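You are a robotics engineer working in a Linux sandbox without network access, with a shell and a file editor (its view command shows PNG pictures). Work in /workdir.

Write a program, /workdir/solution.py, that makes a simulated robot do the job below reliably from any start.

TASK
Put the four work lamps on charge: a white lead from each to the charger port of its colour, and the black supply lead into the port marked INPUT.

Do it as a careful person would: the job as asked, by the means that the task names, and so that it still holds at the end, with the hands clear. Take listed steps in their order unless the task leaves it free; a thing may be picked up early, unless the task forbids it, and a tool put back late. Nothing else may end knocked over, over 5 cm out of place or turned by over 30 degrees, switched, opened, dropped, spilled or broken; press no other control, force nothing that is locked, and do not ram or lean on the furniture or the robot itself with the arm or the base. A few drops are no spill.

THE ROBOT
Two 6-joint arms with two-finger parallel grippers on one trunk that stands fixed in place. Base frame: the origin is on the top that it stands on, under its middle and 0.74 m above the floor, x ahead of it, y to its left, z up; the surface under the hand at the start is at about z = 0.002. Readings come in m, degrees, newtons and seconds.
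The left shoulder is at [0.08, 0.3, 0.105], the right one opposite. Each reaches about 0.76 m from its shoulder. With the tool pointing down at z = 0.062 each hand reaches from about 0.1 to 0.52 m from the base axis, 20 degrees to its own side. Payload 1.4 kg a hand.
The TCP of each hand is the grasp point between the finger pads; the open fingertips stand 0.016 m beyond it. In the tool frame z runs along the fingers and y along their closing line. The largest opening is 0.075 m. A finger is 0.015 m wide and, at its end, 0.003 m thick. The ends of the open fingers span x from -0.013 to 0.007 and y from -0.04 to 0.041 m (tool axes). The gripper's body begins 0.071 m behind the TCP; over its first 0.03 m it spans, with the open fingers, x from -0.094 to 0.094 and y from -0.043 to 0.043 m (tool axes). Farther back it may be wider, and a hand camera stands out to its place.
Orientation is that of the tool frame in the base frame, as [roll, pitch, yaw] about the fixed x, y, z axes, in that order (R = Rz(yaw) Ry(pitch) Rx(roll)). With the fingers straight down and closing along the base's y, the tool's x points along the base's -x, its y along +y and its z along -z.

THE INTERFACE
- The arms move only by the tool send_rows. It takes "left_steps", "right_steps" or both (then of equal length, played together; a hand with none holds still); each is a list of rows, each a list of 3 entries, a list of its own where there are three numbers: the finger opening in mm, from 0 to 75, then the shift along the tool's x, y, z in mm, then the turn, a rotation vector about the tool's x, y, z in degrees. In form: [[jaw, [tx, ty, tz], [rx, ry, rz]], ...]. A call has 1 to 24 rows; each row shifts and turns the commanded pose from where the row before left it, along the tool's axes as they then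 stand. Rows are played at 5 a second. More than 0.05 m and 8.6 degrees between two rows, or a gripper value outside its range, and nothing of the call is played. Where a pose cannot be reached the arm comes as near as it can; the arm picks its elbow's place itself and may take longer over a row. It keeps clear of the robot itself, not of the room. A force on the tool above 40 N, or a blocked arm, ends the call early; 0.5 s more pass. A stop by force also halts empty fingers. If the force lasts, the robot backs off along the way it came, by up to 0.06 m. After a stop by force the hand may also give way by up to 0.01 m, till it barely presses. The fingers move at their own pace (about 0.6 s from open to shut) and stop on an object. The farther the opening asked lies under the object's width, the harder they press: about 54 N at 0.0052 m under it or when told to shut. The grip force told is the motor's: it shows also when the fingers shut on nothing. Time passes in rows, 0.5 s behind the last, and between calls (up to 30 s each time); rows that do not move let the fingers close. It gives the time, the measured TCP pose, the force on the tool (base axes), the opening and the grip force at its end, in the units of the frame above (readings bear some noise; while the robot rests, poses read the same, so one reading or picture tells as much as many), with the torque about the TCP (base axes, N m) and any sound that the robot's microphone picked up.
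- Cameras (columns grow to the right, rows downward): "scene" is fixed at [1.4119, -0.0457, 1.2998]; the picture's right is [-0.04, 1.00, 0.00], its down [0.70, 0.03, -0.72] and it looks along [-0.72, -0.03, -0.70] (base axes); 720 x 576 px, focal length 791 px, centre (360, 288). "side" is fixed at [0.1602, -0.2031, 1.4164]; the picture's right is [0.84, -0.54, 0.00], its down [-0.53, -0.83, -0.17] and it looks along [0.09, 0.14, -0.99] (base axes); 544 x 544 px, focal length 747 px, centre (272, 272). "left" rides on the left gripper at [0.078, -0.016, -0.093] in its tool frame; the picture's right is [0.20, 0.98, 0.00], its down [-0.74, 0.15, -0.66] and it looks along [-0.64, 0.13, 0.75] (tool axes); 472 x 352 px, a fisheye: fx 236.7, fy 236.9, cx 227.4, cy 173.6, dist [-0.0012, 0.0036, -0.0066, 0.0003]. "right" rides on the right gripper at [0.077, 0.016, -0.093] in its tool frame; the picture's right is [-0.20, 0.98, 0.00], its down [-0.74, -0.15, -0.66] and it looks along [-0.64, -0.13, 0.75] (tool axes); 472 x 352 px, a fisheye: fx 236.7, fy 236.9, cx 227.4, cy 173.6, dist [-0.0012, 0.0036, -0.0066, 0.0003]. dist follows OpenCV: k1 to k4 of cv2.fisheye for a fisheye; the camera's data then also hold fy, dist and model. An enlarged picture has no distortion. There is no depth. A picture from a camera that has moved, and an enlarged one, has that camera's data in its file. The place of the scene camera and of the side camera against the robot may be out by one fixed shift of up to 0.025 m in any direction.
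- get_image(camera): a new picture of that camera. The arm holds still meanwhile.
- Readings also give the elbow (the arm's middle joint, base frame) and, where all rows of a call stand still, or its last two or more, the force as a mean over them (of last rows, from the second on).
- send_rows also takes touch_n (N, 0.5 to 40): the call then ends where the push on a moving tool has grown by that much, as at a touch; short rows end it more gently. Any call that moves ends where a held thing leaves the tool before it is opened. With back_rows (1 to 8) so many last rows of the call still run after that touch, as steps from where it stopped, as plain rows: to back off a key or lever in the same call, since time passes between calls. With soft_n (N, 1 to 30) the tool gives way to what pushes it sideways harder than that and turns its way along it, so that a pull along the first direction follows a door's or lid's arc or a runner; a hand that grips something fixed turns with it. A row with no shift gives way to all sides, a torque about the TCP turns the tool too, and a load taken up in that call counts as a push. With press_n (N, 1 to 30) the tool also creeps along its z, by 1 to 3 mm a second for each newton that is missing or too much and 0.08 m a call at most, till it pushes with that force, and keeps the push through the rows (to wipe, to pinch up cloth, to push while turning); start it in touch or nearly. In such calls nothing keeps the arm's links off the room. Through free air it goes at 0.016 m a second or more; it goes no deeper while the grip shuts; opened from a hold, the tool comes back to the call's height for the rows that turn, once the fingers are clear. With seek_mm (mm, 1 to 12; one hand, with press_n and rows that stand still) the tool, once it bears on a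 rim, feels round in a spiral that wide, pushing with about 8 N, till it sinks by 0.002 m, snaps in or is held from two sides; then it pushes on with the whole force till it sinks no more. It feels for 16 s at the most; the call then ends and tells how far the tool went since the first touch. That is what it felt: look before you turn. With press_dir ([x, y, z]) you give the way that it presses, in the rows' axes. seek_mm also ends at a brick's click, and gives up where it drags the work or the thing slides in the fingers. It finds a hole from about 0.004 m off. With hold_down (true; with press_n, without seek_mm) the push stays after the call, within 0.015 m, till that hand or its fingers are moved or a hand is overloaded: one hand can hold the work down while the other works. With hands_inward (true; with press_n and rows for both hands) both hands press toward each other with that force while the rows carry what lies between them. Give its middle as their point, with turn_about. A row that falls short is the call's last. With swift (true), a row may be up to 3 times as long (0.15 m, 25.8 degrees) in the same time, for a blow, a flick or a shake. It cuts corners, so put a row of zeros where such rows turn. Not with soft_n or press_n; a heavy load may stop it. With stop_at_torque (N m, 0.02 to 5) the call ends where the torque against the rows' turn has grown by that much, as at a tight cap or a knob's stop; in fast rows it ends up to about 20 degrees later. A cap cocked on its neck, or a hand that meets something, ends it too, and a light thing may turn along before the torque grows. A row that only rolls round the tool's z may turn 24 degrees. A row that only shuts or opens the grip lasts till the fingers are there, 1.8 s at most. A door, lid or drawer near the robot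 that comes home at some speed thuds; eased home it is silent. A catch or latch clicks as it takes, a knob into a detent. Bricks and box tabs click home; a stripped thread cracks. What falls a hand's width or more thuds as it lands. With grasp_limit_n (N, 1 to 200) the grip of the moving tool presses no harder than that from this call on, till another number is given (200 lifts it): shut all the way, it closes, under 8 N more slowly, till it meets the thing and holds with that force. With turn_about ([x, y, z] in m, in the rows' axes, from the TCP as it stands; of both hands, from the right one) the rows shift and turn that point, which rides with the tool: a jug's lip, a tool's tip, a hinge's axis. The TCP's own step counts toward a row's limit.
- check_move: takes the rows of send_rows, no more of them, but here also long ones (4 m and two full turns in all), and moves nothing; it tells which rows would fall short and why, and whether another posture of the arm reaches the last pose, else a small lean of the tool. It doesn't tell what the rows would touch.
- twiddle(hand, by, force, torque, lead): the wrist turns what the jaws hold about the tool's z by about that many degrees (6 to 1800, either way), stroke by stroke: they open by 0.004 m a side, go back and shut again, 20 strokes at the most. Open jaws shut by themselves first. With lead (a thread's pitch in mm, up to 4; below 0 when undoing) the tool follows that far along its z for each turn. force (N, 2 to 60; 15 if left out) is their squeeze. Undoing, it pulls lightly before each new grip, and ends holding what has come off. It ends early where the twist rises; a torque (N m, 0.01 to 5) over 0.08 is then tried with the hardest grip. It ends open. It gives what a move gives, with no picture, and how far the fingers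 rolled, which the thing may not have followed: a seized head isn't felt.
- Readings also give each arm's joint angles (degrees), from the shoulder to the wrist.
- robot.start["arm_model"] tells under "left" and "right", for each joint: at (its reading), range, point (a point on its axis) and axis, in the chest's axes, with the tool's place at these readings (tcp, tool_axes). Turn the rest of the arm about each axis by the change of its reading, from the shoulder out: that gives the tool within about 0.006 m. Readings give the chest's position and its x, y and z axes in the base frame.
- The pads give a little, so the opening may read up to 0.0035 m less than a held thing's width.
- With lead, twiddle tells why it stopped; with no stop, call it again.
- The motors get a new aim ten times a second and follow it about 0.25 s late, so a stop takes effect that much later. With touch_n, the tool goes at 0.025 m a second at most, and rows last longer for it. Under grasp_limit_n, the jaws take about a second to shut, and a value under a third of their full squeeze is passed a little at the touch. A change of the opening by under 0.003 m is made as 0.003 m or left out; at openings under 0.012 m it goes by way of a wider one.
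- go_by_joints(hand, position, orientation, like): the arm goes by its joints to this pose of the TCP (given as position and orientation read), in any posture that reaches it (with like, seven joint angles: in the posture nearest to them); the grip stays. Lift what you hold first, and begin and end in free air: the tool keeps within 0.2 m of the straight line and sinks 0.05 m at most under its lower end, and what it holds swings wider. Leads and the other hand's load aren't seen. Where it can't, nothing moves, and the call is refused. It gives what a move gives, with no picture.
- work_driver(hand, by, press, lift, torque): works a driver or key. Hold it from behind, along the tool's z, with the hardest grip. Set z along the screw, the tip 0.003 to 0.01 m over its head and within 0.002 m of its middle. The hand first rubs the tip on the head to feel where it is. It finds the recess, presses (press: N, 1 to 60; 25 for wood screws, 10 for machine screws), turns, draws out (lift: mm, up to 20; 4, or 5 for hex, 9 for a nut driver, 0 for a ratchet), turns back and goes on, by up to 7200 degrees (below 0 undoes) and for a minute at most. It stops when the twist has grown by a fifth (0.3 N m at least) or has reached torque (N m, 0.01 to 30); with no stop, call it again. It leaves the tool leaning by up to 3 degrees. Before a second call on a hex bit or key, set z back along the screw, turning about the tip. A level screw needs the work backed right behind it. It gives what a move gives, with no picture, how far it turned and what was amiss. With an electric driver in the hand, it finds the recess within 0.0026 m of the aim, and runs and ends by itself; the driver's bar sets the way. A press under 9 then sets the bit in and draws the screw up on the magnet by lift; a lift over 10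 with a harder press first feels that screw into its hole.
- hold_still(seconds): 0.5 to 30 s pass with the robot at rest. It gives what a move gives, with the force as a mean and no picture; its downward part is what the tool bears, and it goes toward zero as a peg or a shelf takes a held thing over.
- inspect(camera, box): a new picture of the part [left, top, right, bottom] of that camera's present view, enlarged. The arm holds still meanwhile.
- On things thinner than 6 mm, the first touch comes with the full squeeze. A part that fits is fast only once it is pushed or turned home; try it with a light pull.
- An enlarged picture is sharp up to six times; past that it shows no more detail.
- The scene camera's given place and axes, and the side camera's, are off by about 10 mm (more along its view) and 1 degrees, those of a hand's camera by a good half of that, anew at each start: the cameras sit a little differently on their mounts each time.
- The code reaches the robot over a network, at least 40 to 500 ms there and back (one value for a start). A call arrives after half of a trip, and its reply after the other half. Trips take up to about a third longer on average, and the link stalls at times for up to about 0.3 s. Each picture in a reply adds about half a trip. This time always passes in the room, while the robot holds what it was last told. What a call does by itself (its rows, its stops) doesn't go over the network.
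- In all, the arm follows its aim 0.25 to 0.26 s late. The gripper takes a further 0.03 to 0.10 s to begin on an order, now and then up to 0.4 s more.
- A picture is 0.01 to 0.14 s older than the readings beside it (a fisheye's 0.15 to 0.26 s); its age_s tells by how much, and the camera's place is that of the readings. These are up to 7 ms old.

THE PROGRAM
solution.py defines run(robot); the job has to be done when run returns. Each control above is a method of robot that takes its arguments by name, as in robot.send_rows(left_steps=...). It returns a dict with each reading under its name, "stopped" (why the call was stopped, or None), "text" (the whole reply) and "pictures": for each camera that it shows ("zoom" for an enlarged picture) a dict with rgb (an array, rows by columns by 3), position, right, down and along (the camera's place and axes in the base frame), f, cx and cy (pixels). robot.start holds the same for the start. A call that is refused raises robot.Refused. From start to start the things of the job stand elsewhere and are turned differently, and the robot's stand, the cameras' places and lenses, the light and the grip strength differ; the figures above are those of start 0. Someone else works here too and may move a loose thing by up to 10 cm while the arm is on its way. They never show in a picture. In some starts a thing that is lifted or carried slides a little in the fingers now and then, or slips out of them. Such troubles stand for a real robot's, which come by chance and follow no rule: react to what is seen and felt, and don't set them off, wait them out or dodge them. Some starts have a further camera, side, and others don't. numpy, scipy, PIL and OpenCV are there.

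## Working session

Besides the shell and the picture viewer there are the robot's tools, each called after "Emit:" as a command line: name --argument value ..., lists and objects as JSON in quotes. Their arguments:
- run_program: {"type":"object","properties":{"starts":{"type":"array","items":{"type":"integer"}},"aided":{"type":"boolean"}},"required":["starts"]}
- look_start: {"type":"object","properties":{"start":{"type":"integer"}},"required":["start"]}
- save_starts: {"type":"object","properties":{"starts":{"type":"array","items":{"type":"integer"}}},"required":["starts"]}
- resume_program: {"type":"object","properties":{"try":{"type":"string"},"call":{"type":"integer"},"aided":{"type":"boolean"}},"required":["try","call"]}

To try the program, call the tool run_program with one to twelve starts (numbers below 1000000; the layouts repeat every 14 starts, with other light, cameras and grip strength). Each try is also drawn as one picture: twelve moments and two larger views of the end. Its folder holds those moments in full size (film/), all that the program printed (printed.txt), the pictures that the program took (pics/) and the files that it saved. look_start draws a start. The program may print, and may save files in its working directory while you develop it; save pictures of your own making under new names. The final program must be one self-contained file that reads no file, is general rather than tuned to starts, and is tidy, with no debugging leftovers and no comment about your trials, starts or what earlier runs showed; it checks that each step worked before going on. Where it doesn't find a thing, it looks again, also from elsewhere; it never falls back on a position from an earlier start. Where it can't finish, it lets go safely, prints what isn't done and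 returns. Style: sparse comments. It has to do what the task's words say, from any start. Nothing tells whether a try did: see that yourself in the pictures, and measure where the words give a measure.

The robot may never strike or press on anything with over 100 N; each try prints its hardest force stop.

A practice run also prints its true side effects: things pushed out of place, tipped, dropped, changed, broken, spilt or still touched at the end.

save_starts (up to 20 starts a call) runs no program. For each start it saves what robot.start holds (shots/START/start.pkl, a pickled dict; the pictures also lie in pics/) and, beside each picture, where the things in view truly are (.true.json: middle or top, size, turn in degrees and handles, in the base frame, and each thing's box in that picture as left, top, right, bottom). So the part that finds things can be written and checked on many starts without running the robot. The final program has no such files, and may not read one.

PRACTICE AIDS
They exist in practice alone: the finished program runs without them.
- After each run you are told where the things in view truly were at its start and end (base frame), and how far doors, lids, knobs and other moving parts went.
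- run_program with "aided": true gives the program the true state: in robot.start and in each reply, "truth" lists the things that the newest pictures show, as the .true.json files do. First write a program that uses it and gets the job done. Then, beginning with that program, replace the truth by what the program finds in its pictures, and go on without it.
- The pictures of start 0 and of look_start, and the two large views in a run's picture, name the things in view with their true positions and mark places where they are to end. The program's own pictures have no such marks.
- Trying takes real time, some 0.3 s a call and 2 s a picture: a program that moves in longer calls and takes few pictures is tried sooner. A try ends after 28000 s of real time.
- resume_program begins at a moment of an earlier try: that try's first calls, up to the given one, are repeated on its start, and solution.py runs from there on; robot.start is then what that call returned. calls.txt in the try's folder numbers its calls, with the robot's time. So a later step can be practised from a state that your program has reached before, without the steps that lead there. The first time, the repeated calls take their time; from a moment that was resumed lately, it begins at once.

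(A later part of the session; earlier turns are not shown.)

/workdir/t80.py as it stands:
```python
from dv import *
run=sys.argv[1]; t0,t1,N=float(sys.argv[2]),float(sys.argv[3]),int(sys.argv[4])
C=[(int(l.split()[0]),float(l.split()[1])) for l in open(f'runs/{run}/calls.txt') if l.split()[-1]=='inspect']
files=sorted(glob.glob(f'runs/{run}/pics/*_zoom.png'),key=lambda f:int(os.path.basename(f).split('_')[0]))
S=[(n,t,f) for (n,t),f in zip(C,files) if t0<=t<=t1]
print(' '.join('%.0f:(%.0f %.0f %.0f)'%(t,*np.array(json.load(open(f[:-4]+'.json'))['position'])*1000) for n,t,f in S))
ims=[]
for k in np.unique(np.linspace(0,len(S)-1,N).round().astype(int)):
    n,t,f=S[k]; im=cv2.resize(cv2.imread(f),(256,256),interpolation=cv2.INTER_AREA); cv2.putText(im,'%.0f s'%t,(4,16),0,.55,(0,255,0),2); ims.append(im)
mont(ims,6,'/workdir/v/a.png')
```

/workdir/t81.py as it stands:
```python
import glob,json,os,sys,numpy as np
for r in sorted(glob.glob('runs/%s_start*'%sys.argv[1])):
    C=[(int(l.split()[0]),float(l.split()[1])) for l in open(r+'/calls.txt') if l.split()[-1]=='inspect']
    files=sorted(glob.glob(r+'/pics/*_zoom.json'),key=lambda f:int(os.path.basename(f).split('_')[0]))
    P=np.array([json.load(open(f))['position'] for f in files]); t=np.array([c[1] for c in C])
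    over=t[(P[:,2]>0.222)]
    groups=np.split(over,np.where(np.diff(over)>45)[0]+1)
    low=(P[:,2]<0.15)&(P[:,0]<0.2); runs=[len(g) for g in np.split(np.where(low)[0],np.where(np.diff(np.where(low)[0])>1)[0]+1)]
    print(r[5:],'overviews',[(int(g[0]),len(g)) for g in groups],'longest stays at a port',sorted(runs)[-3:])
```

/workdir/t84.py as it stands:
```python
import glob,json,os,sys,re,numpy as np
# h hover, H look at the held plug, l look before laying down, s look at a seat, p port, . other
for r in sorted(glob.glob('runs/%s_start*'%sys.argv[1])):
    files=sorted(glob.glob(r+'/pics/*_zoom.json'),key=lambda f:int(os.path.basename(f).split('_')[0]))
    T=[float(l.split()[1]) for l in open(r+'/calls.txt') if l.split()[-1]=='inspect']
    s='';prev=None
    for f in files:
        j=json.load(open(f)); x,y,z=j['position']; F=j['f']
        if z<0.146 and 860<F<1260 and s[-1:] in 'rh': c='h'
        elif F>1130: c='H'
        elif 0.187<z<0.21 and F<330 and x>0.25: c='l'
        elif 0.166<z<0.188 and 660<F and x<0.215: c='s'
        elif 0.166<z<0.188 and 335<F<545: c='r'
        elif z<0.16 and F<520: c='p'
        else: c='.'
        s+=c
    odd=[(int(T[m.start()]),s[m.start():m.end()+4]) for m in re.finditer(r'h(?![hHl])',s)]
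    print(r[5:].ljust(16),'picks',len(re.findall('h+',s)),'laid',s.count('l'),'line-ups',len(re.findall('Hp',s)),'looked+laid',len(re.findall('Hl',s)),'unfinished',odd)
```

Emit:
run_program --starts '[175,176,179,180,181,182,183,186,187,188,191,206]'

```text
start 175: the program ran to its end; ended at 1019 s after 807 calls; force stops 0; side effects: none; picture: runs/044_start175/film.png
truly, at the start (base frame, m): white lead middle [0.447, -0.338, 0.004]; white flat plug middle [0.338, -0.347, 0.007], turned 105.0 degrees; white round plug middle [0.355, -0.397, 0.007], turned 110.0 degrees; white lead middle [0.494, -0.235, 0.002]; white flat plug middle [0.379, -0.206, 0.007], turned 80.0 degrees; white round plug middle [0.397, -0.263, 0.007], turned 91.0 degrees; white lead middle [0.378, -0.043, 0.004]; white flat plug middle [0.269, -0.057, 0.007], turned 83.0 degrees; white round plug middle [0.275, -0.004, 0.007], turned 83.0 degrees; white lead middle [0.397, 0.106, 0.004]; white flat plug middle [0.289, 0.089, 0.007], turned 85.0 degrees; white round plug middle [0.294, 0.143, 0.007], turned 85.0 degrees; black supply lead middle [0.35, -0.038, 0.006]; black round plug middle [0.309, -0.139, 0.007], turned 90.0 degrees; lantern deck middle [0.382, 0.468, 0.028], turned 82.0 degrees; yellow work lamp middle [0.186, -0.257, 0.028], turned 88.0 degrees
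truly, at the end (base frame, m): white lead middle [0.329, -0.283, 0.014]; white flat plug middle [0.234, -0.179, 0.028], turned 91.0 degrees; white round plug middle [0.233, -0.392, 0.028], turned 91.0 degrees; white lead middle [0.334, -0.172, 0.012]; white flat plug middle [0.234, -0.083, 0.028], turned 90.0 degrees; white round plug middle [0.233, -0.257, 0.028], turned 90.0 degrees; white lead middle [0.322, -0.026, 0.014]; white flat plug middle [0.234, -0.147, 0.028], turned 90.0 degrees; white round plug middle [0.233, 0.099, 0.028], turned 90.0 degrees; white lead middle [0.322, 0.075, 0.014]; white flat plug middle [0.234, -0.051, 0.028], turned 90.0 degrees; white round plug middle [0.233, 0.2, 0.028], turned 90.0 degrees; black supply lead middle [0.319, -0.023, 0.007]; black round plug middle [0.233, -0.115, 0.027], turned 90.0 degrees; lantern deck middle [0.382, 0.468, 0.028], turned 82.0 degrees; yellow work lamp middle [0.185, -0.257, 0.028], turned 90.0 degrees

start 176: the program ran to its end; ended at 865 s after 671 calls; force stops 0; side effects: none; picture: runs/044_start176/film.png
truly, at the start (base frame, m): white lead middle [0.455, -0.302, 0.004]; white flat plug middle [0.348, -0.324, 0.007], turned 116.0 degrees; white round plug middle [0.372, -0.373, 0.007], turned 116.0 degrees; white lead middle [0.388, -0.166, 0.004]; white flat plug middle [0.279, -0.167, 0.007], turned 105.0 degrees; white round plug middle [0.292, -0.22, 0.007], turned 105.0 degrees; white lead middle [0.432, 0.063, 0.004]; white flat plug middle [0.327, 0.092, 0.007], turned 61.0 degrees; white round plug middle [0.353, 0.139, 0.007], turned 61.0 degrees; white lead middle [0.391, 0.208, 0.004]; white flat plug middle [0.286, 0.178, 0.007], turned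 91.0 degrees; white round plug middle [0.285, 0.232, 0.007], turned 91.0 degrees; black supply lead middle [0.348, -0.029, 0.004]; black round plug middle [0.298, -0.103, 0.007], turned 83.0 degrees; lantern deck middle [0.382, 0.468, 0.028], turned 82.0 degrees; led board middle [0.211, 0.382, 0.043], turned 90.0 degrees
truly, at the end (base frame, m): white lead middle [0.33, -0.285, 0.014]; white flat plug middle [0.234, -0.179, 0.028], turned 90.0 degrees; white round plug middle [0.233, -0.387, 0.028], turned 90.0 degrees; white lead middle [0.334, -0.175, 0.013]; white flat plug middle [0.234, -0.083, 0.028], turned 89.0 degrees; white round plug middle [0.233, -0.263, 0.028], turned 91.0 degrees; white lead middle [0.325, -0.03, 0.015]; white flat plug middle [0.234, -0.147, 0.028], turned 90.0 degrees; white round plug middle [0.233, 0.088, 0.028], turned 89.0 degrees; white lead middle [0.319, 0.08, 0.014]; white flat plug middle [0.234, -0.051, 0.028], turned 90.0 degrees; white round plug middle [0.233, 0.21, 0.028], turned 90.0 degrees; black supply lead middle [0.322, -0.04, 0.008]; black round plug middle [0.233, -0.115, 0.027], turned 91.0 degrees; lantern deck middle [0.382, 0.468, 0.028], turned 82.0 degrees; led board middle [0.211, 0.382, 0.043], turned 90.0 degrees

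start 179: the program ran to its end; ended at 1005 s after 796 calls; force stops 0; side effects: none; picture: runs/044_start179/film.png
truly, at the start (base frame, m): white lead middle [0.433, -0.331, 0.004]; white flat plug middle [0.324, -0.346, 0.007], turned 112.0 degrees; white round plug middle [0.344, -0.396, 0.007], turned 112.0 degrees; white lead middle [0.409, -0.21, 0.004]; white flat plug middle [0.303, -0.182, 0.007], turned 89.0 degrees; white round plug middle [0.302, -0.236, 0.007], turned 89.0 degrees; white lead middle [0.485, 0.078, 0.003]; white flat plug middle [0.379, 0.05, 0.007], turned 91.0 degrees; white round plug middle [0.378, 0.104, 0.007], turned 91.0 degrees; white lead middle [0.393, 0.275, 0.004]; white flat plug middle [0.316, 0.197, 0.007], turned 121.0 degrees; white round plug middle [0.288, 0.243, 0.007], turned 121.0 degrees; black supply lead middle [0.34, -0.041, 0.004]; black round plug middle [0.281, -0.133, 0.007], turned 83.0 degrees; lantern deck middle [0.382, 0.468, 0.028], turned 82.0 degrees; yellow work lamp middle [0.203, -0.254, 0.028], turned 80.0 degrees
truly, at the end (base frame, m): white lead middle [0.333, -0.274, 0.013]; white flat plug middle [0.234, -0.179, 0.027], turned 91.0 degrees; white round plug middle [0.234, -0.372, 0.028], turned 91.0 degrees; white lead middle [0.335, -0.171, 0.012]; white flat plug middle [0.234, -0.083, 0.027], turned 89.0 degrees; white round plug middle [0.233, -0.255, 0.027], turned 91.0 degrees; white lead middle [0.323, -0.022, 0.015]; white flat plug middle [0.234, -0.147, 0.028], turned 91.0 degrees; white round plug middle [0.233, 0.101, 0.028], turned 90.0 degrees; white lead middle [0.323, 0.072, 0.014]; white flat plug middle [0.234, -0.051, 0.028], turned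 90.0 degrees; white round plug middle [0.233, 0.196, 0.028], turned 89.0 degrees; black supply lead middle [0.322, -0.036, 0.008]; black round plug middle [0.233, -0.115, 0.028], turned 91.0 degrees; lantern deck middle [0.382, 0.468, 0.028], turned 82.0 degrees; yellow work lamp middle [0.185, -0.255, 0.028], turned 90.0 degrees

start 180: the program ran to its end; ended at 1245 s after 957 calls; force stops 0; side effects: none; picture: runs/044_start180/film.png
truly, at the start (base frame, m): white lead middle [0.467, -0.361, 0.004]; white flat plug middle [0.359, -0.351, 0.007], turned 99.0 degrees; white round plug middle [0.367, -0.404, 0.007], turned 99.0 degrees; white lead middle [0.451, -0.24, 0.004]; white flat plug middle [0.348, -0.204, 0.007], turned 85.0 degrees; white round plug middle [0.343, -0.258, 0.007], turned 85.0 degrees; white lead middle [0.46, 0.005, 0.004]; white flat plug middle [0.352, -0.008, 0.007], turned 83.0 degrees; white round plug middle [0.358, 0.046, 0.007], turned 83.0 degrees; white lead middle [0.46, 0.17, 0.004]; white flat plug middle [0.351, 0.158, 0.007], turned 82.0 degrees; white round plug middle [0.359, 0.212, 0.007], turned 82.0 degrees; black supply lead middle [0.34, -0.03, 0.005]; black round plug middle [0.274, -0.091, 0.007], turned 94.0 degrees; lantern deck middle [0.382, 0.468, 0.028], turned 82.0 degrees; led board middle [0.211, 0.382, 0.043], turned 90.0 degrees
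truly, at the end (base frame, m): white lead middle [0.327, -0.26, 0.015]; white flat plug middle [0.234, -0.179, 0.028], turned 91.0 degrees; white round plug middle [0.234, -0.382, 0.028], turned 93.0 degrees; white lead middle [0.335, -0.169, 0.013]; white flat plug middle [0.234, -0.083, 0.028], turned 89.0 degrees; white round plug middle [0.233, -0.252, 0.028], turned 90.0 degrees; white lead middle [0.324, -0.025, 0.014]; white flat plug middle [0.234, -0.147, 0.028], turned 91.0 degrees; white round plug middle [0.233, 0.094, 0.028], turned 89.0 degrees; white lead middle [0.32, 0.078, 0.014]; white flat plug middle [0.234, -0.051, 0.028], turned 90.0 degrees; white round plug middle [0.233, 0.208, 0.028], turned 89.0 degrees; black supply lead middle [0.321, -0.055, 0.009]; black round plug middle [0.233, -0.115, 0.027], turned 91.0 degrees; lantern deck middle [0.382, 0.468, 0.028], turned 82.0 degrees; led board middle [0.211, 0.382, 0.043], turned 90.0 degrees

start 181: the program ran to its end; ended at 840 s after 818 calls; force stops 0; side effects: none; picture: runs/044_start181/film.png
truly, at the start (base frame, m): white lead middle [0.43, -0.339, 0.004]; white flat plug middle [0.324, -0.363, 0.007], turned 117.0 degrees; white round plug middle [0.348, -0.411, 0.007], turned 117.0 degrees; white lead middle [0.426, -0.222, 0.004]; white flat plug middle [0.325, -0.182, 0.007], turned 83.0 degrees; white round plug middle [0.318, -0.236, 0.007], turned 83.0 degrees; white lead middle [0.489, -0.002, 0.003]; white flat plug middle [0.387, 0.036, 0.007], turned 55.0 degrees; white round plug middle [0.418, 0.081, 0.007], turned 55.0 degrees; white lead middle [0.437, 0.243, 0.004]; white flat plug middle [0.349, 0.178, 0.007], turned 112.0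 degrees; white round plug middle [0.329, 0.229, 0.007], turned 112.0 degrees; black supply lead middle [0.344, -0.029, 0.004]; black round plug middle [0.287, -0.099, 0.007], turned 85.0 degrees; lantern deck middle [0.382, 0.468, 0.028], turned 82.0 degrees; yellow work lamp middle [0.215, -0.265, 0.028], turned 88.0 degrees
truly, at the end (base frame, m): white lead middle [0.331, -0.279, 0.013]; white flat plug middle [0.234, -0.179, 0.027], turned 91.0 degrees; white round plug middle [0.233, -0.382, 0.028], turned 91.0 degrees; white lead middle [0.333, -0.173, 0.013]; white flat plug middle [0.234, -0.083, 0.028], turned 90.0 degrees; white round plug middle [0.233, -0.263, 0.028], turned 90.0 degrees; white lead middle [0.322, -0.022, 0.015]; white flat plug middle [0.234, -0.147, 0.027], turned 90.0 degrees; white round plug middle [0.233, 0.104, 0.028], turned 89.0 degrees; white lead middle [0.323, 0.074, 0.014]; white flat plug middle [0.234, -0.051, 0.028], turned 90.0 degrees; white round plug middle [0.234, 0.199, 0.027], turned 89.0 degrees; black supply lead middle [0.322, -0.041, 0.007]; black round plug middle [0.233, -0.115, 0.027], turned 90.0 degrees; lantern deck middle [0.382, 0.468, 0.028], turned 82.0 degrees; led board middle [0.211, 0.382, 0.043], turned 90.0 degrees

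start 182: the program ran to its end; ended at 855 s after 784 calls; force stops 0; side effects: none; picture: runs/044_start182/film.png
truly, at the start (base frame, m): white lead middle [0.456, -0.433, 0.003]; white flat plug middle [0.363, -0.376, 0.007], turned 73.0 degrees; white round plug middle [0.347, -0.427, 0.007], turned 73.0 degrees; white lead middle [0.434, -0.193, 0.004]; white flat plug middle [0.33, -0.228, 0.007], turned 123.0 degrees; white round plug middle [0.359, -0.274, 0.007], turned 123.0 degrees; white lead middle [0.42, 0.056, 0.004]; white flat plug middle [0.313, 0.078, 0.007], turned 64.0 degrees; white round plug middle [0.336, 0.127, 0.007], turned 64.0 degrees; white lead middle [0.491, 0.221, 0.002]; white flat plug middle [0.387, 0.188, 0.007], turned 93.0 degrees; white round plug middle [0.384, 0.242, 0.007], turned 93.0 degrees; black supply lead middle [0.353, -0.018, 0.004]; black round plug middle [0.308, -0.081, 0.007], turned 92.0 degrees; lantern deck middle [0.382, 0.468, 0.028], turned 82.0 degrees; yellow work lamp middle [0.205, -0.259, 0.028], turned 95.0 degrees
truly, at the end (base frame, m): white lead middle [0.331, -0.281, 0.014]; white flat plug middle [0.234, -0.179, 0.028], turned 90.0 degrees; white round plug middle [0.233, -0.38, 0.028], turned 90.0 degrees; white lead middle [0.334, -0.173, 0.013]; white flat plug middle [0.234, -0.083, 0.028], turned 90.0 degrees; white round plug middle [0.233, -0.259, 0.028], turned 90.0 degrees; white lead middle [0.325, -0.028, 0.015]; white flat plug middle [0.234, -0.147, 0.028], turned 90.0 degrees; white round plug middle [0.233, 0.09, 0.028], turned 90.0 degrees; white lead middle [0.322, 0.075, 0.013]; white flat plug middle [0.234, -0.051, 0.027], turned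 90.0 degrees; white round plug middle [0.233, 0.201, 0.028], turned 90.0 degrees; black supply lead middle [0.321, -0.048, 0.008]; black round plug middle [0.233, -0.115, 0.028], turned 90.0 degrees; lantern deck middle [0.382, 0.468, 0.028], turned 82.0 degrees; led board middle [0.211, 0.382, 0.043], turned 90.0 degrees

start 183: the program ran to its end; ended at 991 s after 823 calls; force stops 0; side effects: none; picture: runs/044_start183/film.png
truly, at the start (base frame, m): white lead middle [0.456, -0.355, 0.004]; white flat plug middle [0.348, -0.374, 0.007], turned 115.0 degrees; white round plug middle [0.37, -0.423, 0.007], turned 115.0 degrees; white lead middle [0.411, -0.257, 0.004]; white flat plug middle [0.303, -0.268, 0.007], turned 110.0 degrees; white round plug middle [0.321, -0.319, 0.007], turned 110.0 degrees; white lead middle [0.502, 0.06, 0.001]; white flat plug middle [0.395, 0.037, 0.007], turned 88.0 degrees; white round plug middle [0.397, 0.091, 0.007], turned 88.0 degrees; white lead middle [0.395, 0.246, 0.004]; white flat plug middle [0.3, 0.193, 0.007], turned 105.0 degrees; white round plug middle [0.286, 0.245, 0.007], turned 105.0 degrees; black supply lead middle [0.353, -0.036, 0.004]; black round plug middle [0.321, -0.144, 0.007], turned 91.0 degrees; lantern deck middle [0.382, 0.468, 0.028], turned 82.0 degrees; yellow work lamp middle [0.208, -0.271, 0.028], turned 95.0 degrees
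truly, at the end (base frame, m): white lead middle [0.33, -0.283, 0.013]; white flat plug middle [0.234, -0.179, 0.027], turned 91.0 degrees; white round plug middle [0.233, -0.388, 0.028], turned 91.0 degrees; white lead middle [0.333, -0.178, 0.014]; white flat plug middle [0.234, -0.083, 0.028], turned 90.0 degrees; white round plug middle [0.233, -0.271, 0.028], turned 90.0 degrees; white lead middle [0.324, -0.027, 0.014]; white flat plug middle [0.234, -0.147, 0.028], turned 90.0 degrees; white round plug middle [0.233, 0.091, 0.028], turned 90.0 degrees; white lead middle [0.324, 0.071, 0.014]; white flat plug middle [0.234, -0.051, 0.027], turned 90.0 degrees; white round plug middle [0.234, 0.194, 0.028], turned 89.0 degrees; black supply lead middle [0.322, -0.035, 0.008]; black round plug middle [0.233, -0.115, 0.028], turned 91.0 degrees; lantern deck middle [0.382, 0.468, 0.028], turned 82.0 degrees; led board middle [0.211, 0.382, 0.043], turned 90.0 degrees

start 186: the program ran to its end; ended at 929 s after 761 calls; force stops 0; side effects: none; picture: runs/044_start186/film.png
truly, at the start (base frame, m): white lead middle [0.417, -0.486, 0.004]; white flat plug middle [0.33, -0.431, 0.007], turned 66.0 degrees; white round plug middle [0.304, -0.475, 0.007], turned 73.0 degrees; white lead middle [0.405, -0.38, 0.004]; white flat plug middle [0.326, -0.307, 0.007], turned 59.0 degrees; white round plug middle [0.299, -0.353, 0.007], turned 62.0 degrees; white lead middle [0.419, 0.008, 0.004]; white flat plug middle [0.315, -0.024, 0.007], turned 93.0 degrees; white round plug middle [0.312, 0.03, 0.007], turned 93.0 degrees; white lead middle [0.331, 0.128, 0.004]; white flat plug middle [0.241, 0.066, 0.007], turned 110.0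 degrees; white round plug middle [0.222, 0.117, 0.007], turned 110.0 degrees; black supply lead middle [0.348, -0.124, 0.004]; black round plug middle [0.297, -0.184, 0.007], turned 86.0 degrees; lantern deck middle [0.382, 0.368, 0.028], turned 82.0 degrees; led board middle [0.211, 0.282, 0.043], turned 90.0 degrees
truly, at the end (base frame, m): white lead middle [0.331, -0.38, 0.014]; white flat plug middle [0.234, -0.279, 0.028], turned 90.0 degrees; white round plug middle [0.233, -0.479, 0.027], turned 91.0 degrees; white lead middle [0.333, -0.279, 0.013]; white flat plug middle [0.234, -0.183, 0.028], turned 90.0 degrees; white round plug middle [0.234, -0.371, 0.028], turned 91.0 degrees; white lead middle [0.325, -0.128, 0.016]; white flat plug middle [0.234, -0.247, 0.028], turned 90.0 degrees; white round plug middle [0.233, -0.011, 0.028], turned 90.0 degrees; white lead middle [0.319, -0.017, 0.013]; white flat plug middle [0.234, -0.151, 0.028], turned 90.0 degrees; white round plug middle [0.233, 0.107, 0.028], turned 90.0 degrees; black supply lead middle [0.321, -0.145, 0.008]; black round plug middle [0.233, -0.215, 0.027], turned 90.0 degrees; lantern deck middle [0.382, 0.368, 0.028], turned 82.0 degrees; led board middle [0.211, 0.282, 0.043], turned 90.0 degrees

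start 187: the program ran to its end; ended at 1181 s after 799 calls; force stops 0; side effects: none; picture: runs/044_start187/film.png
truly, at the start (base frame, m): white lead middle [0.467, -0.339, 0.004]; white flat plug middle [0.357, -0.343, 0.007], turned 107.0 degrees; white round plug middle [0.373, -0.395, 0.007], turned 107.0 degrees; white lead middle [0.491, -0.224, 0.002]; white flat plug middle [0.399, -0.165, 0.007], turned 72.0 degrees; white round plug middle [0.382, -0.216, 0.007], turned 72.0 degrees; white lead middle [0.402, 0.011, 0.004]; white flat plug middle [0.297, -0.021, 0.007], turned 93.0 degrees; white round plug middle [0.294, 0.033, 0.007], turned 93.0 degrees; white lead middle [0.425, 0.171, 0.004]; white flat plug middle [0.318, 0.146, 0.007], turned 89.0 degrees; white round plug middle [0.319, 0.2, 0.007], turned 89.0 degrees; black supply lead middle [0.347, -0.023, 0.005]; black round plug middle [0.294, -0.085, 0.007], turned 85.0 degrees; lantern deck middle [0.382, 0.468, 0.028], turned 82.0 degrees; yellow work lamp middle [0.207, -0.263, 0.028], turned 84.0 degrees
truly, at the end (base frame, m): white lead middle [0.33, -0.281, 0.014]; white flat plug middle [0.234, -0.179, 0.028], turned 91.0 degrees; white round plug middle [0.233, -0.386, 0.028], turned 90.0 degrees; white lead middle [0.334, -0.174, 0.013]; white flat plug middle [0.234, -0.083, 0.027], turned 90.0 degrees; white round plug middle [0.233, -0.262, 0.028], turned 91.0 degrees; white lead middle [0.323, -0.025, 0.014]; white flat plug middle [0.234, -0.147, 0.028], turned 90.0 degrees; white round plug middle [0.233, 0.096, 0.028], turned 89.0 degrees; white lead middle [0.322, 0.075, 0.014]; white flat plug middle [0.234, -0.051, 0.028], turned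 90.0 degrees; white round plug middle [0.233, 0.199, 0.028], turned 90.0 degrees; black supply lead middle [0.322, -0.049, 0.008]; black round plug middle [0.233, -0.115, 0.027], turned 90.0 degrees; lantern deck middle [0.382, 0.468, 0.028], turned 82.0 degrees; led board middle [0.211, 0.382, 0.043], turned 90.0 degrees

start 188: the program ran to its end; ended at 873 s after 756 calls; force stops 0; side effects: none; picture: runs/044_start188/film.png
truly, at the start (base frame, m): white lead middle [0.465, -0.351, 0.004]; white flat plug middle [0.356, -0.327, 0.007], turned 97.0 degrees; white round plug middle [0.362, -0.381, 0.007], turned 95.0 degrees; white lead middle [0.449, -0.243, 0.004]; white flat plug middle [0.362, -0.182, 0.007], turned 69.0 degrees; white round plug middle [0.338, -0.23, 0.007], turned 74.0 degrees; white lead middle [0.395, 0.051, 0.004]; white flat plug middle [0.289, 0.076, 0.007], turned 62.0 degrees; white round plug middle [0.313, 0.124, 0.007], turned 62.0 degrees; white lead middle [0.48, 0.187, 0.003]; white flat plug middle [0.372, 0.201, 0.007], turned 68.0 degrees; white round plug middle [0.392, 0.251, 0.007], turned 68.0 degrees; black supply lead middle [0.352, -0.035, 0.004]; black round plug middle [0.314, -0.138, 0.007], turned 98.0 degrees; lantern deck middle [0.382, 0.468, 0.028], turned 82.0 degrees; yellow work lamp middle [0.216, -0.259, 0.028], turned 92.0 degrees
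truly, at the end (base frame, m): white lead middle [0.332, -0.279, 0.014]; white flat plug middle [0.234, -0.179, 0.028], turned 90.0 degrees; white round plug middle [0.233, -0.377, 0.028], turned 91.0 degrees; white lead middle [0.334, -0.173, 0.013]; white flat plug middle [0.234, -0.083, 0.028], turned 90.0 degrees; white round plug middle [0.233, -0.26, 0.028], turned 90.0 degrees; white lead middle [0.323, -0.024, 0.015]; white flat plug middle [0.234, -0.147, 0.028], turned 90.0 degrees; white round plug middle [0.233, 0.099, 0.027], turned 90.0 degrees; white lead middle [0.319, 0.079, 0.015]; white flat plug middle [0.234, -0.051, 0.028], turned 90.0 degrees; white round plug middle [0.233, 0.209, 0.028], turned 89.0 degrees; black supply lead middle [0.321, -0.039, 0.008]; black round plug middle [0.233, -0.115, 0.028], turned 91.0 degrees; lantern deck middle [0.382, 0.468, 0.028], turned 82.0 degrees; led board middle [0.211, 0.382, 0.043], turned 90.0 degrees

start 191: the program ran to its end; ended at 865 s after 740 calls; force stops 0; side effects: none; picture: runs/044_start191/film.png
truly, at the start (base frame, m): white lead middle [0.425, -0.318, 0.004]; white flat plug middle [0.316, -0.332, 0.007], turned 112.0 degrees; white round plug middle [0.336, -0.382, 0.007], turned 112.0 degrees; white lead middle [0.351, -0.189, 0.004]; white flat plug middle [0.245, -0.164, 0.007], turned 91.0 degrees; white round plug middle [0.245, -0.218, 0.007], turned 91.0 degrees; white lead middle [0.423, 0.091, 0.004]; white flat plug middle [0.314, 0.077, 0.007], turned 83.0 degrees; white round plug middle [0.321, 0.131, 0.007], turned 83.0 degrees; white lead middle [0.296, 0.186, 0.004]; white flat plug middle [0.187, 0.179, 0.007], turned 79.0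 degrees; white round plug middle [0.197, 0.232, 0.007], turned 79.0 degrees; black supply lead middle [0.36, -0.025, 0.004]; black round plug middle [0.334, -0.106, 0.007], turned 87.0 degrees; lantern deck middle [0.382, 0.468, 0.028], turned 82.0 degrees; led board middle [0.211, 0.382, 0.043], turned 90.0 degrees
truly, at the end (base frame, m): white lead middle [0.33, -0.285, 0.014]; white flat plug middle [0.234, -0.179, 0.028], turned 90.0 degrees; white round plug middle [0.233, -0.388, 0.028], turned 90.0 degrees; white lead middle [0.331, -0.184, 0.013]; white flat plug middle [0.234, -0.083, 0.028], turned 90.0 degrees; white round plug middle [0.233, -0.281, 0.028], turned 91.0 degrees; white lead middle [0.326, -0.03, 0.015]; white flat plug middle [0.234, -0.147, 0.028], turned 90.0 degrees; white round plug middle [0.233, 0.087, 0.028], turned 89.0 degrees; white lead middle [0.322, 0.074, 0.015]; white flat plug middle [0.234, -0.051, 0.028], turned 90.0 degrees; white round plug middle [0.233, 0.197, 0.028], turned 90.0 degrees; black supply lead middle [0.321, -0.044, 0.008]; black round plug middle [0.233, -0.115, 0.028], turned 90.0 degrees; lantern deck middle [0.382, 0.468, 0.028], turned 82.0 degrees; led board middle [0.211, 0.382, 0.043], turned 90.0 degrees

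start 206: the program ran to its end; ended at 846 s after 750 calls; force stops 0; side effects: none; picture: runs/044_start206/film.png
truly, at the start (base frame, m): white lead middle [0.426, -0.427, 0.004]; white flat plug middle [0.353, -0.346, 0.007], turned 56.0 degrees; white round plug middle [0.323, -0.39, 0.007], turned 56.0 degrees; white lead middle [0.426, -0.218, 0.004]; white flat plug middle [0.321, -0.247, 0.007], turned 120.0 degrees; white round plug middle [0.347, -0.294, 0.007], turned 120.0 degrees; white lead middle [0.501, 0.108, 0.0]; white flat plug middle [0.418, 0.038, 0.007], turned 116.0 degrees; white round plug middle [0.395, 0.086, 0.007], turned 116.0 degrees; white lead middle [0.421, 0.134, 0.006]; white flat plug middle [0.315, 0.093, 0.007], turned 82.0 degrees; white round plug middle [0.322, 0.147, 0.007], turned 82.0 degrees; black supply lead middle [0.348, -0.047, 0.004]; black round plug middle [0.308, -0.154, 0.007], turned 82.0 degrees; lantern deck middle [0.382, 0.468, 0.028], turned 82.0 degrees; yellow work lamp middle [0.212, -0.267, 0.028], turned 88.0 degrees
truly, at the end (base frame, m): white lead middle [0.331, -0.281, 0.014]; white flat plug middle [0.234, -0.179, 0.028], turned 90.0 degrees; white round plug middle [0.233, -0.381, 0.028], turned 90.0 degrees; white lead middle [0.333, -0.177, 0.013]; white flat plug middle [0.234, -0.083, 0.028], turned 90.0 degrees; white round plug middle [0.233, -0.267, 0.028], turned 90.0 degrees; white lead middle [0.325, -0.03, 0.016]; white flat plug middle [0.234, -0.147, 0.029], turned 90.0 degrees; white round plug middle [0.233, 0.088, 0.028], turned 89.0 degrees; white lead middle [0.322, 0.078, 0.014]; white flat plug middle [0.234, -0.051, 0.028], turned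 90.0 degrees; white round plug middle [0.233, 0.196, 0.028], turned 90.0 degrees; black supply lead middle [0.322, -0.038, 0.008]; black round plug middle [0.233, -0.115, 0.028], turned 91.0 degrees; lantern deck middle [0.382, 0.468, 0.028], turned 82.0 degrees; led board middle [0.211, 0.382, 0.043], turned 90.0 degrees
```

```bash
cd /workdir; cmp solution.py runs/044_start206/solution.py && echo same; cat runs/044_start*/printed.txt | wc -c; python t81.py "044"; python t84.py "044"
```

```text
same
0
044_start175 overviews [(21, 6), (88, 7)] longest stays at a port [16, 17, 25]
044_start176 overviews [(21, 5), (113, 7)] longest stays at a port [14, 15, 16]
044_start179 overviews [(21, 6), (112, 7)] longest stays at a port [13, 13, 14]
044_start180 overviews [(23, 5), (117, 7)] longest stays at a port [16, 17, 36]
044_start181 overviews [(18, 6), (98, 7)] longest stays at a port [14, 16, 19]
044_start182 overviews [(19, 6), (102, 7)] longest stays at a port [14, 14, 14]
044_start183 overviews [(21, 5), (109, 7)] longest stays at a port [13, 13, 15]
044_start186 overviews [(20, 6), (111, 7)] longest stays at a port [16, 17, 17]
044_start187 overviews [(24, 6), (127, 7)] longest stays at a port [14, 14, 14]
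044_start188 overviews [(20, 6), (106, 7)] longest stays at a port [13, 13, 15]
044_start191 overviews [(20, 6), (104, 8)] longest stays at a port [13, 15, 15]
044_start206 overviews [(20, 4), (99, 7)] longest stays at a port [14, 15, 16]
044_start175     picks 11 laid 2 line-ups 10 looked+laid 0 unfinished []
044_start176     picks 10 laid 1 line-ups 9 looked+laid 0 unfinished []
044_start179     picks 12 laid 3 line-ups 9 looked+laid 0 unfinished []
044_start180     picks 12 laid 3 line-ups 12 looked+laid 1 unfinished []
044_start181     picks 11 laid 1 line-ups 9 looked+laid 0 unfinished [(488, 'h.rhH')]
044_start182     picks 13 laid 4 line-ups 9 looked+laid 0 unfinished []
044_start183     picks 13 laid 4 line-ups 9 looked+laid 0 unfinished []
044_start186     picks 12 laid 3 line-ups 9 looked+laid 0 unfinished []
044_start187     picks 9 laid 0 line-ups 9 looked+laid 0 unfinished []
044_start188     picks 11 laid 2 line-ups 9 looked+laid 0 unfinished []
044_start191     picks 13 laid 0 line-ups 9 looked+laid 0 unfinished [(165, 'h.rh.'), (190, 'h...s'), (530, 'h.rhH'), (657, 'h.rhH')]
044_start206     picks 12 laid 3 line-ups 9 looked+laid 0 unfinished []
```

View /workdir/runs/044_start180/film.png

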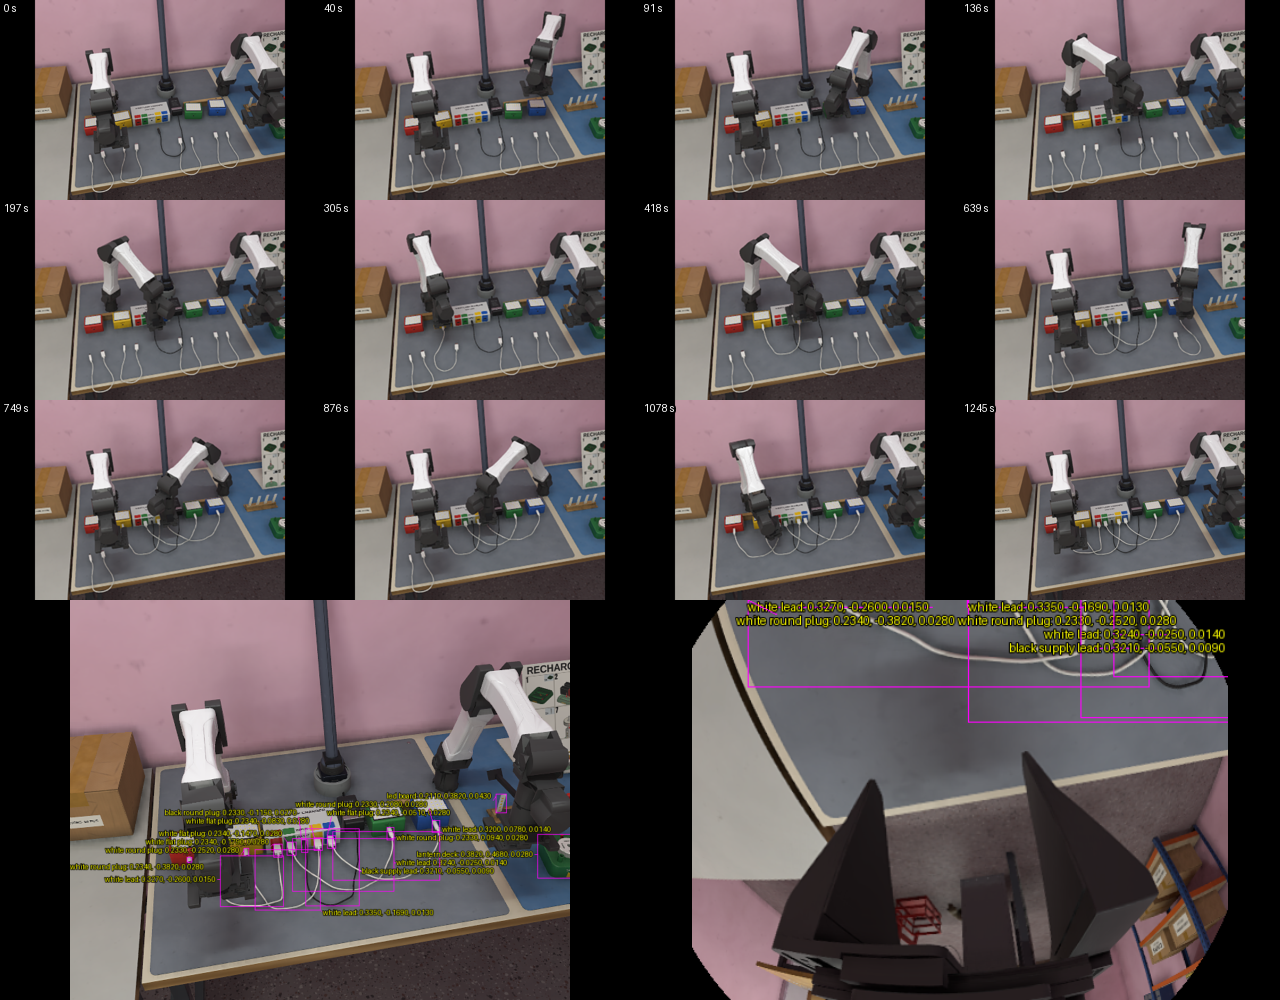

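```bash
cd /workdir && cmp solution.py old/solution_final_044.py && echo same && wc solution.py && python -c "import ast;ast.parse(open('solution.py').read());print('ok')" && grep -n "open(\|np.load\|pickle\|imwrite\|truth" solution.py | head; grep -n "#" solution.py | head -60; ls -d */ | head -40
```

```text
same
 1900 11540 88574 solution.py
ok
20:# ---------------------------------------------------------------- geometry
115:# ---------------------------------------------------------------- pictures
311:# ---------------------------------------------------------------- fingers
366:# ---------------------------------------------------------------- plugs
367:# A plug's frame lies in the middle of its shoulder, x out of the tip, z up.
627:# ---------------------------------------------------------------- lamps and charger
628:# Their frames lie on top, x toward the side with the ports.
776:# ---------------------------------------------------------------- cords, rails and free table
853:# ---------------------------------------------------------------- arms
1106:# ---------------------------------------------------------------- knowing the table
1364:# ---------------------------------------------------------------- the job
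1369:# Where a plug lies in the tool frame when the fingers stand behind it, upright or leaning.
1379:    # ---- lamps: each has to stand against a rail, within a lead's length of its port
1478:    # ---- taking plugs
1524:        if arm.pose[2, 3] - grip[2, 3] > 5 * MM:  # a finger stands on the plug
1595:    # ---- plugging in
1820:    # ---- the whole
__pycache__/
old/
pics/
runs/
shots/
src/
start0/
v/
```

```bash
cd /workdir && python t80.py 044_start181 485 510 6 2>&1 | tail -20
```

```text
486:(262 -375 180) 489:(256 -383 132) 499:(268 -307 197) 508:(290 -422 180)
```

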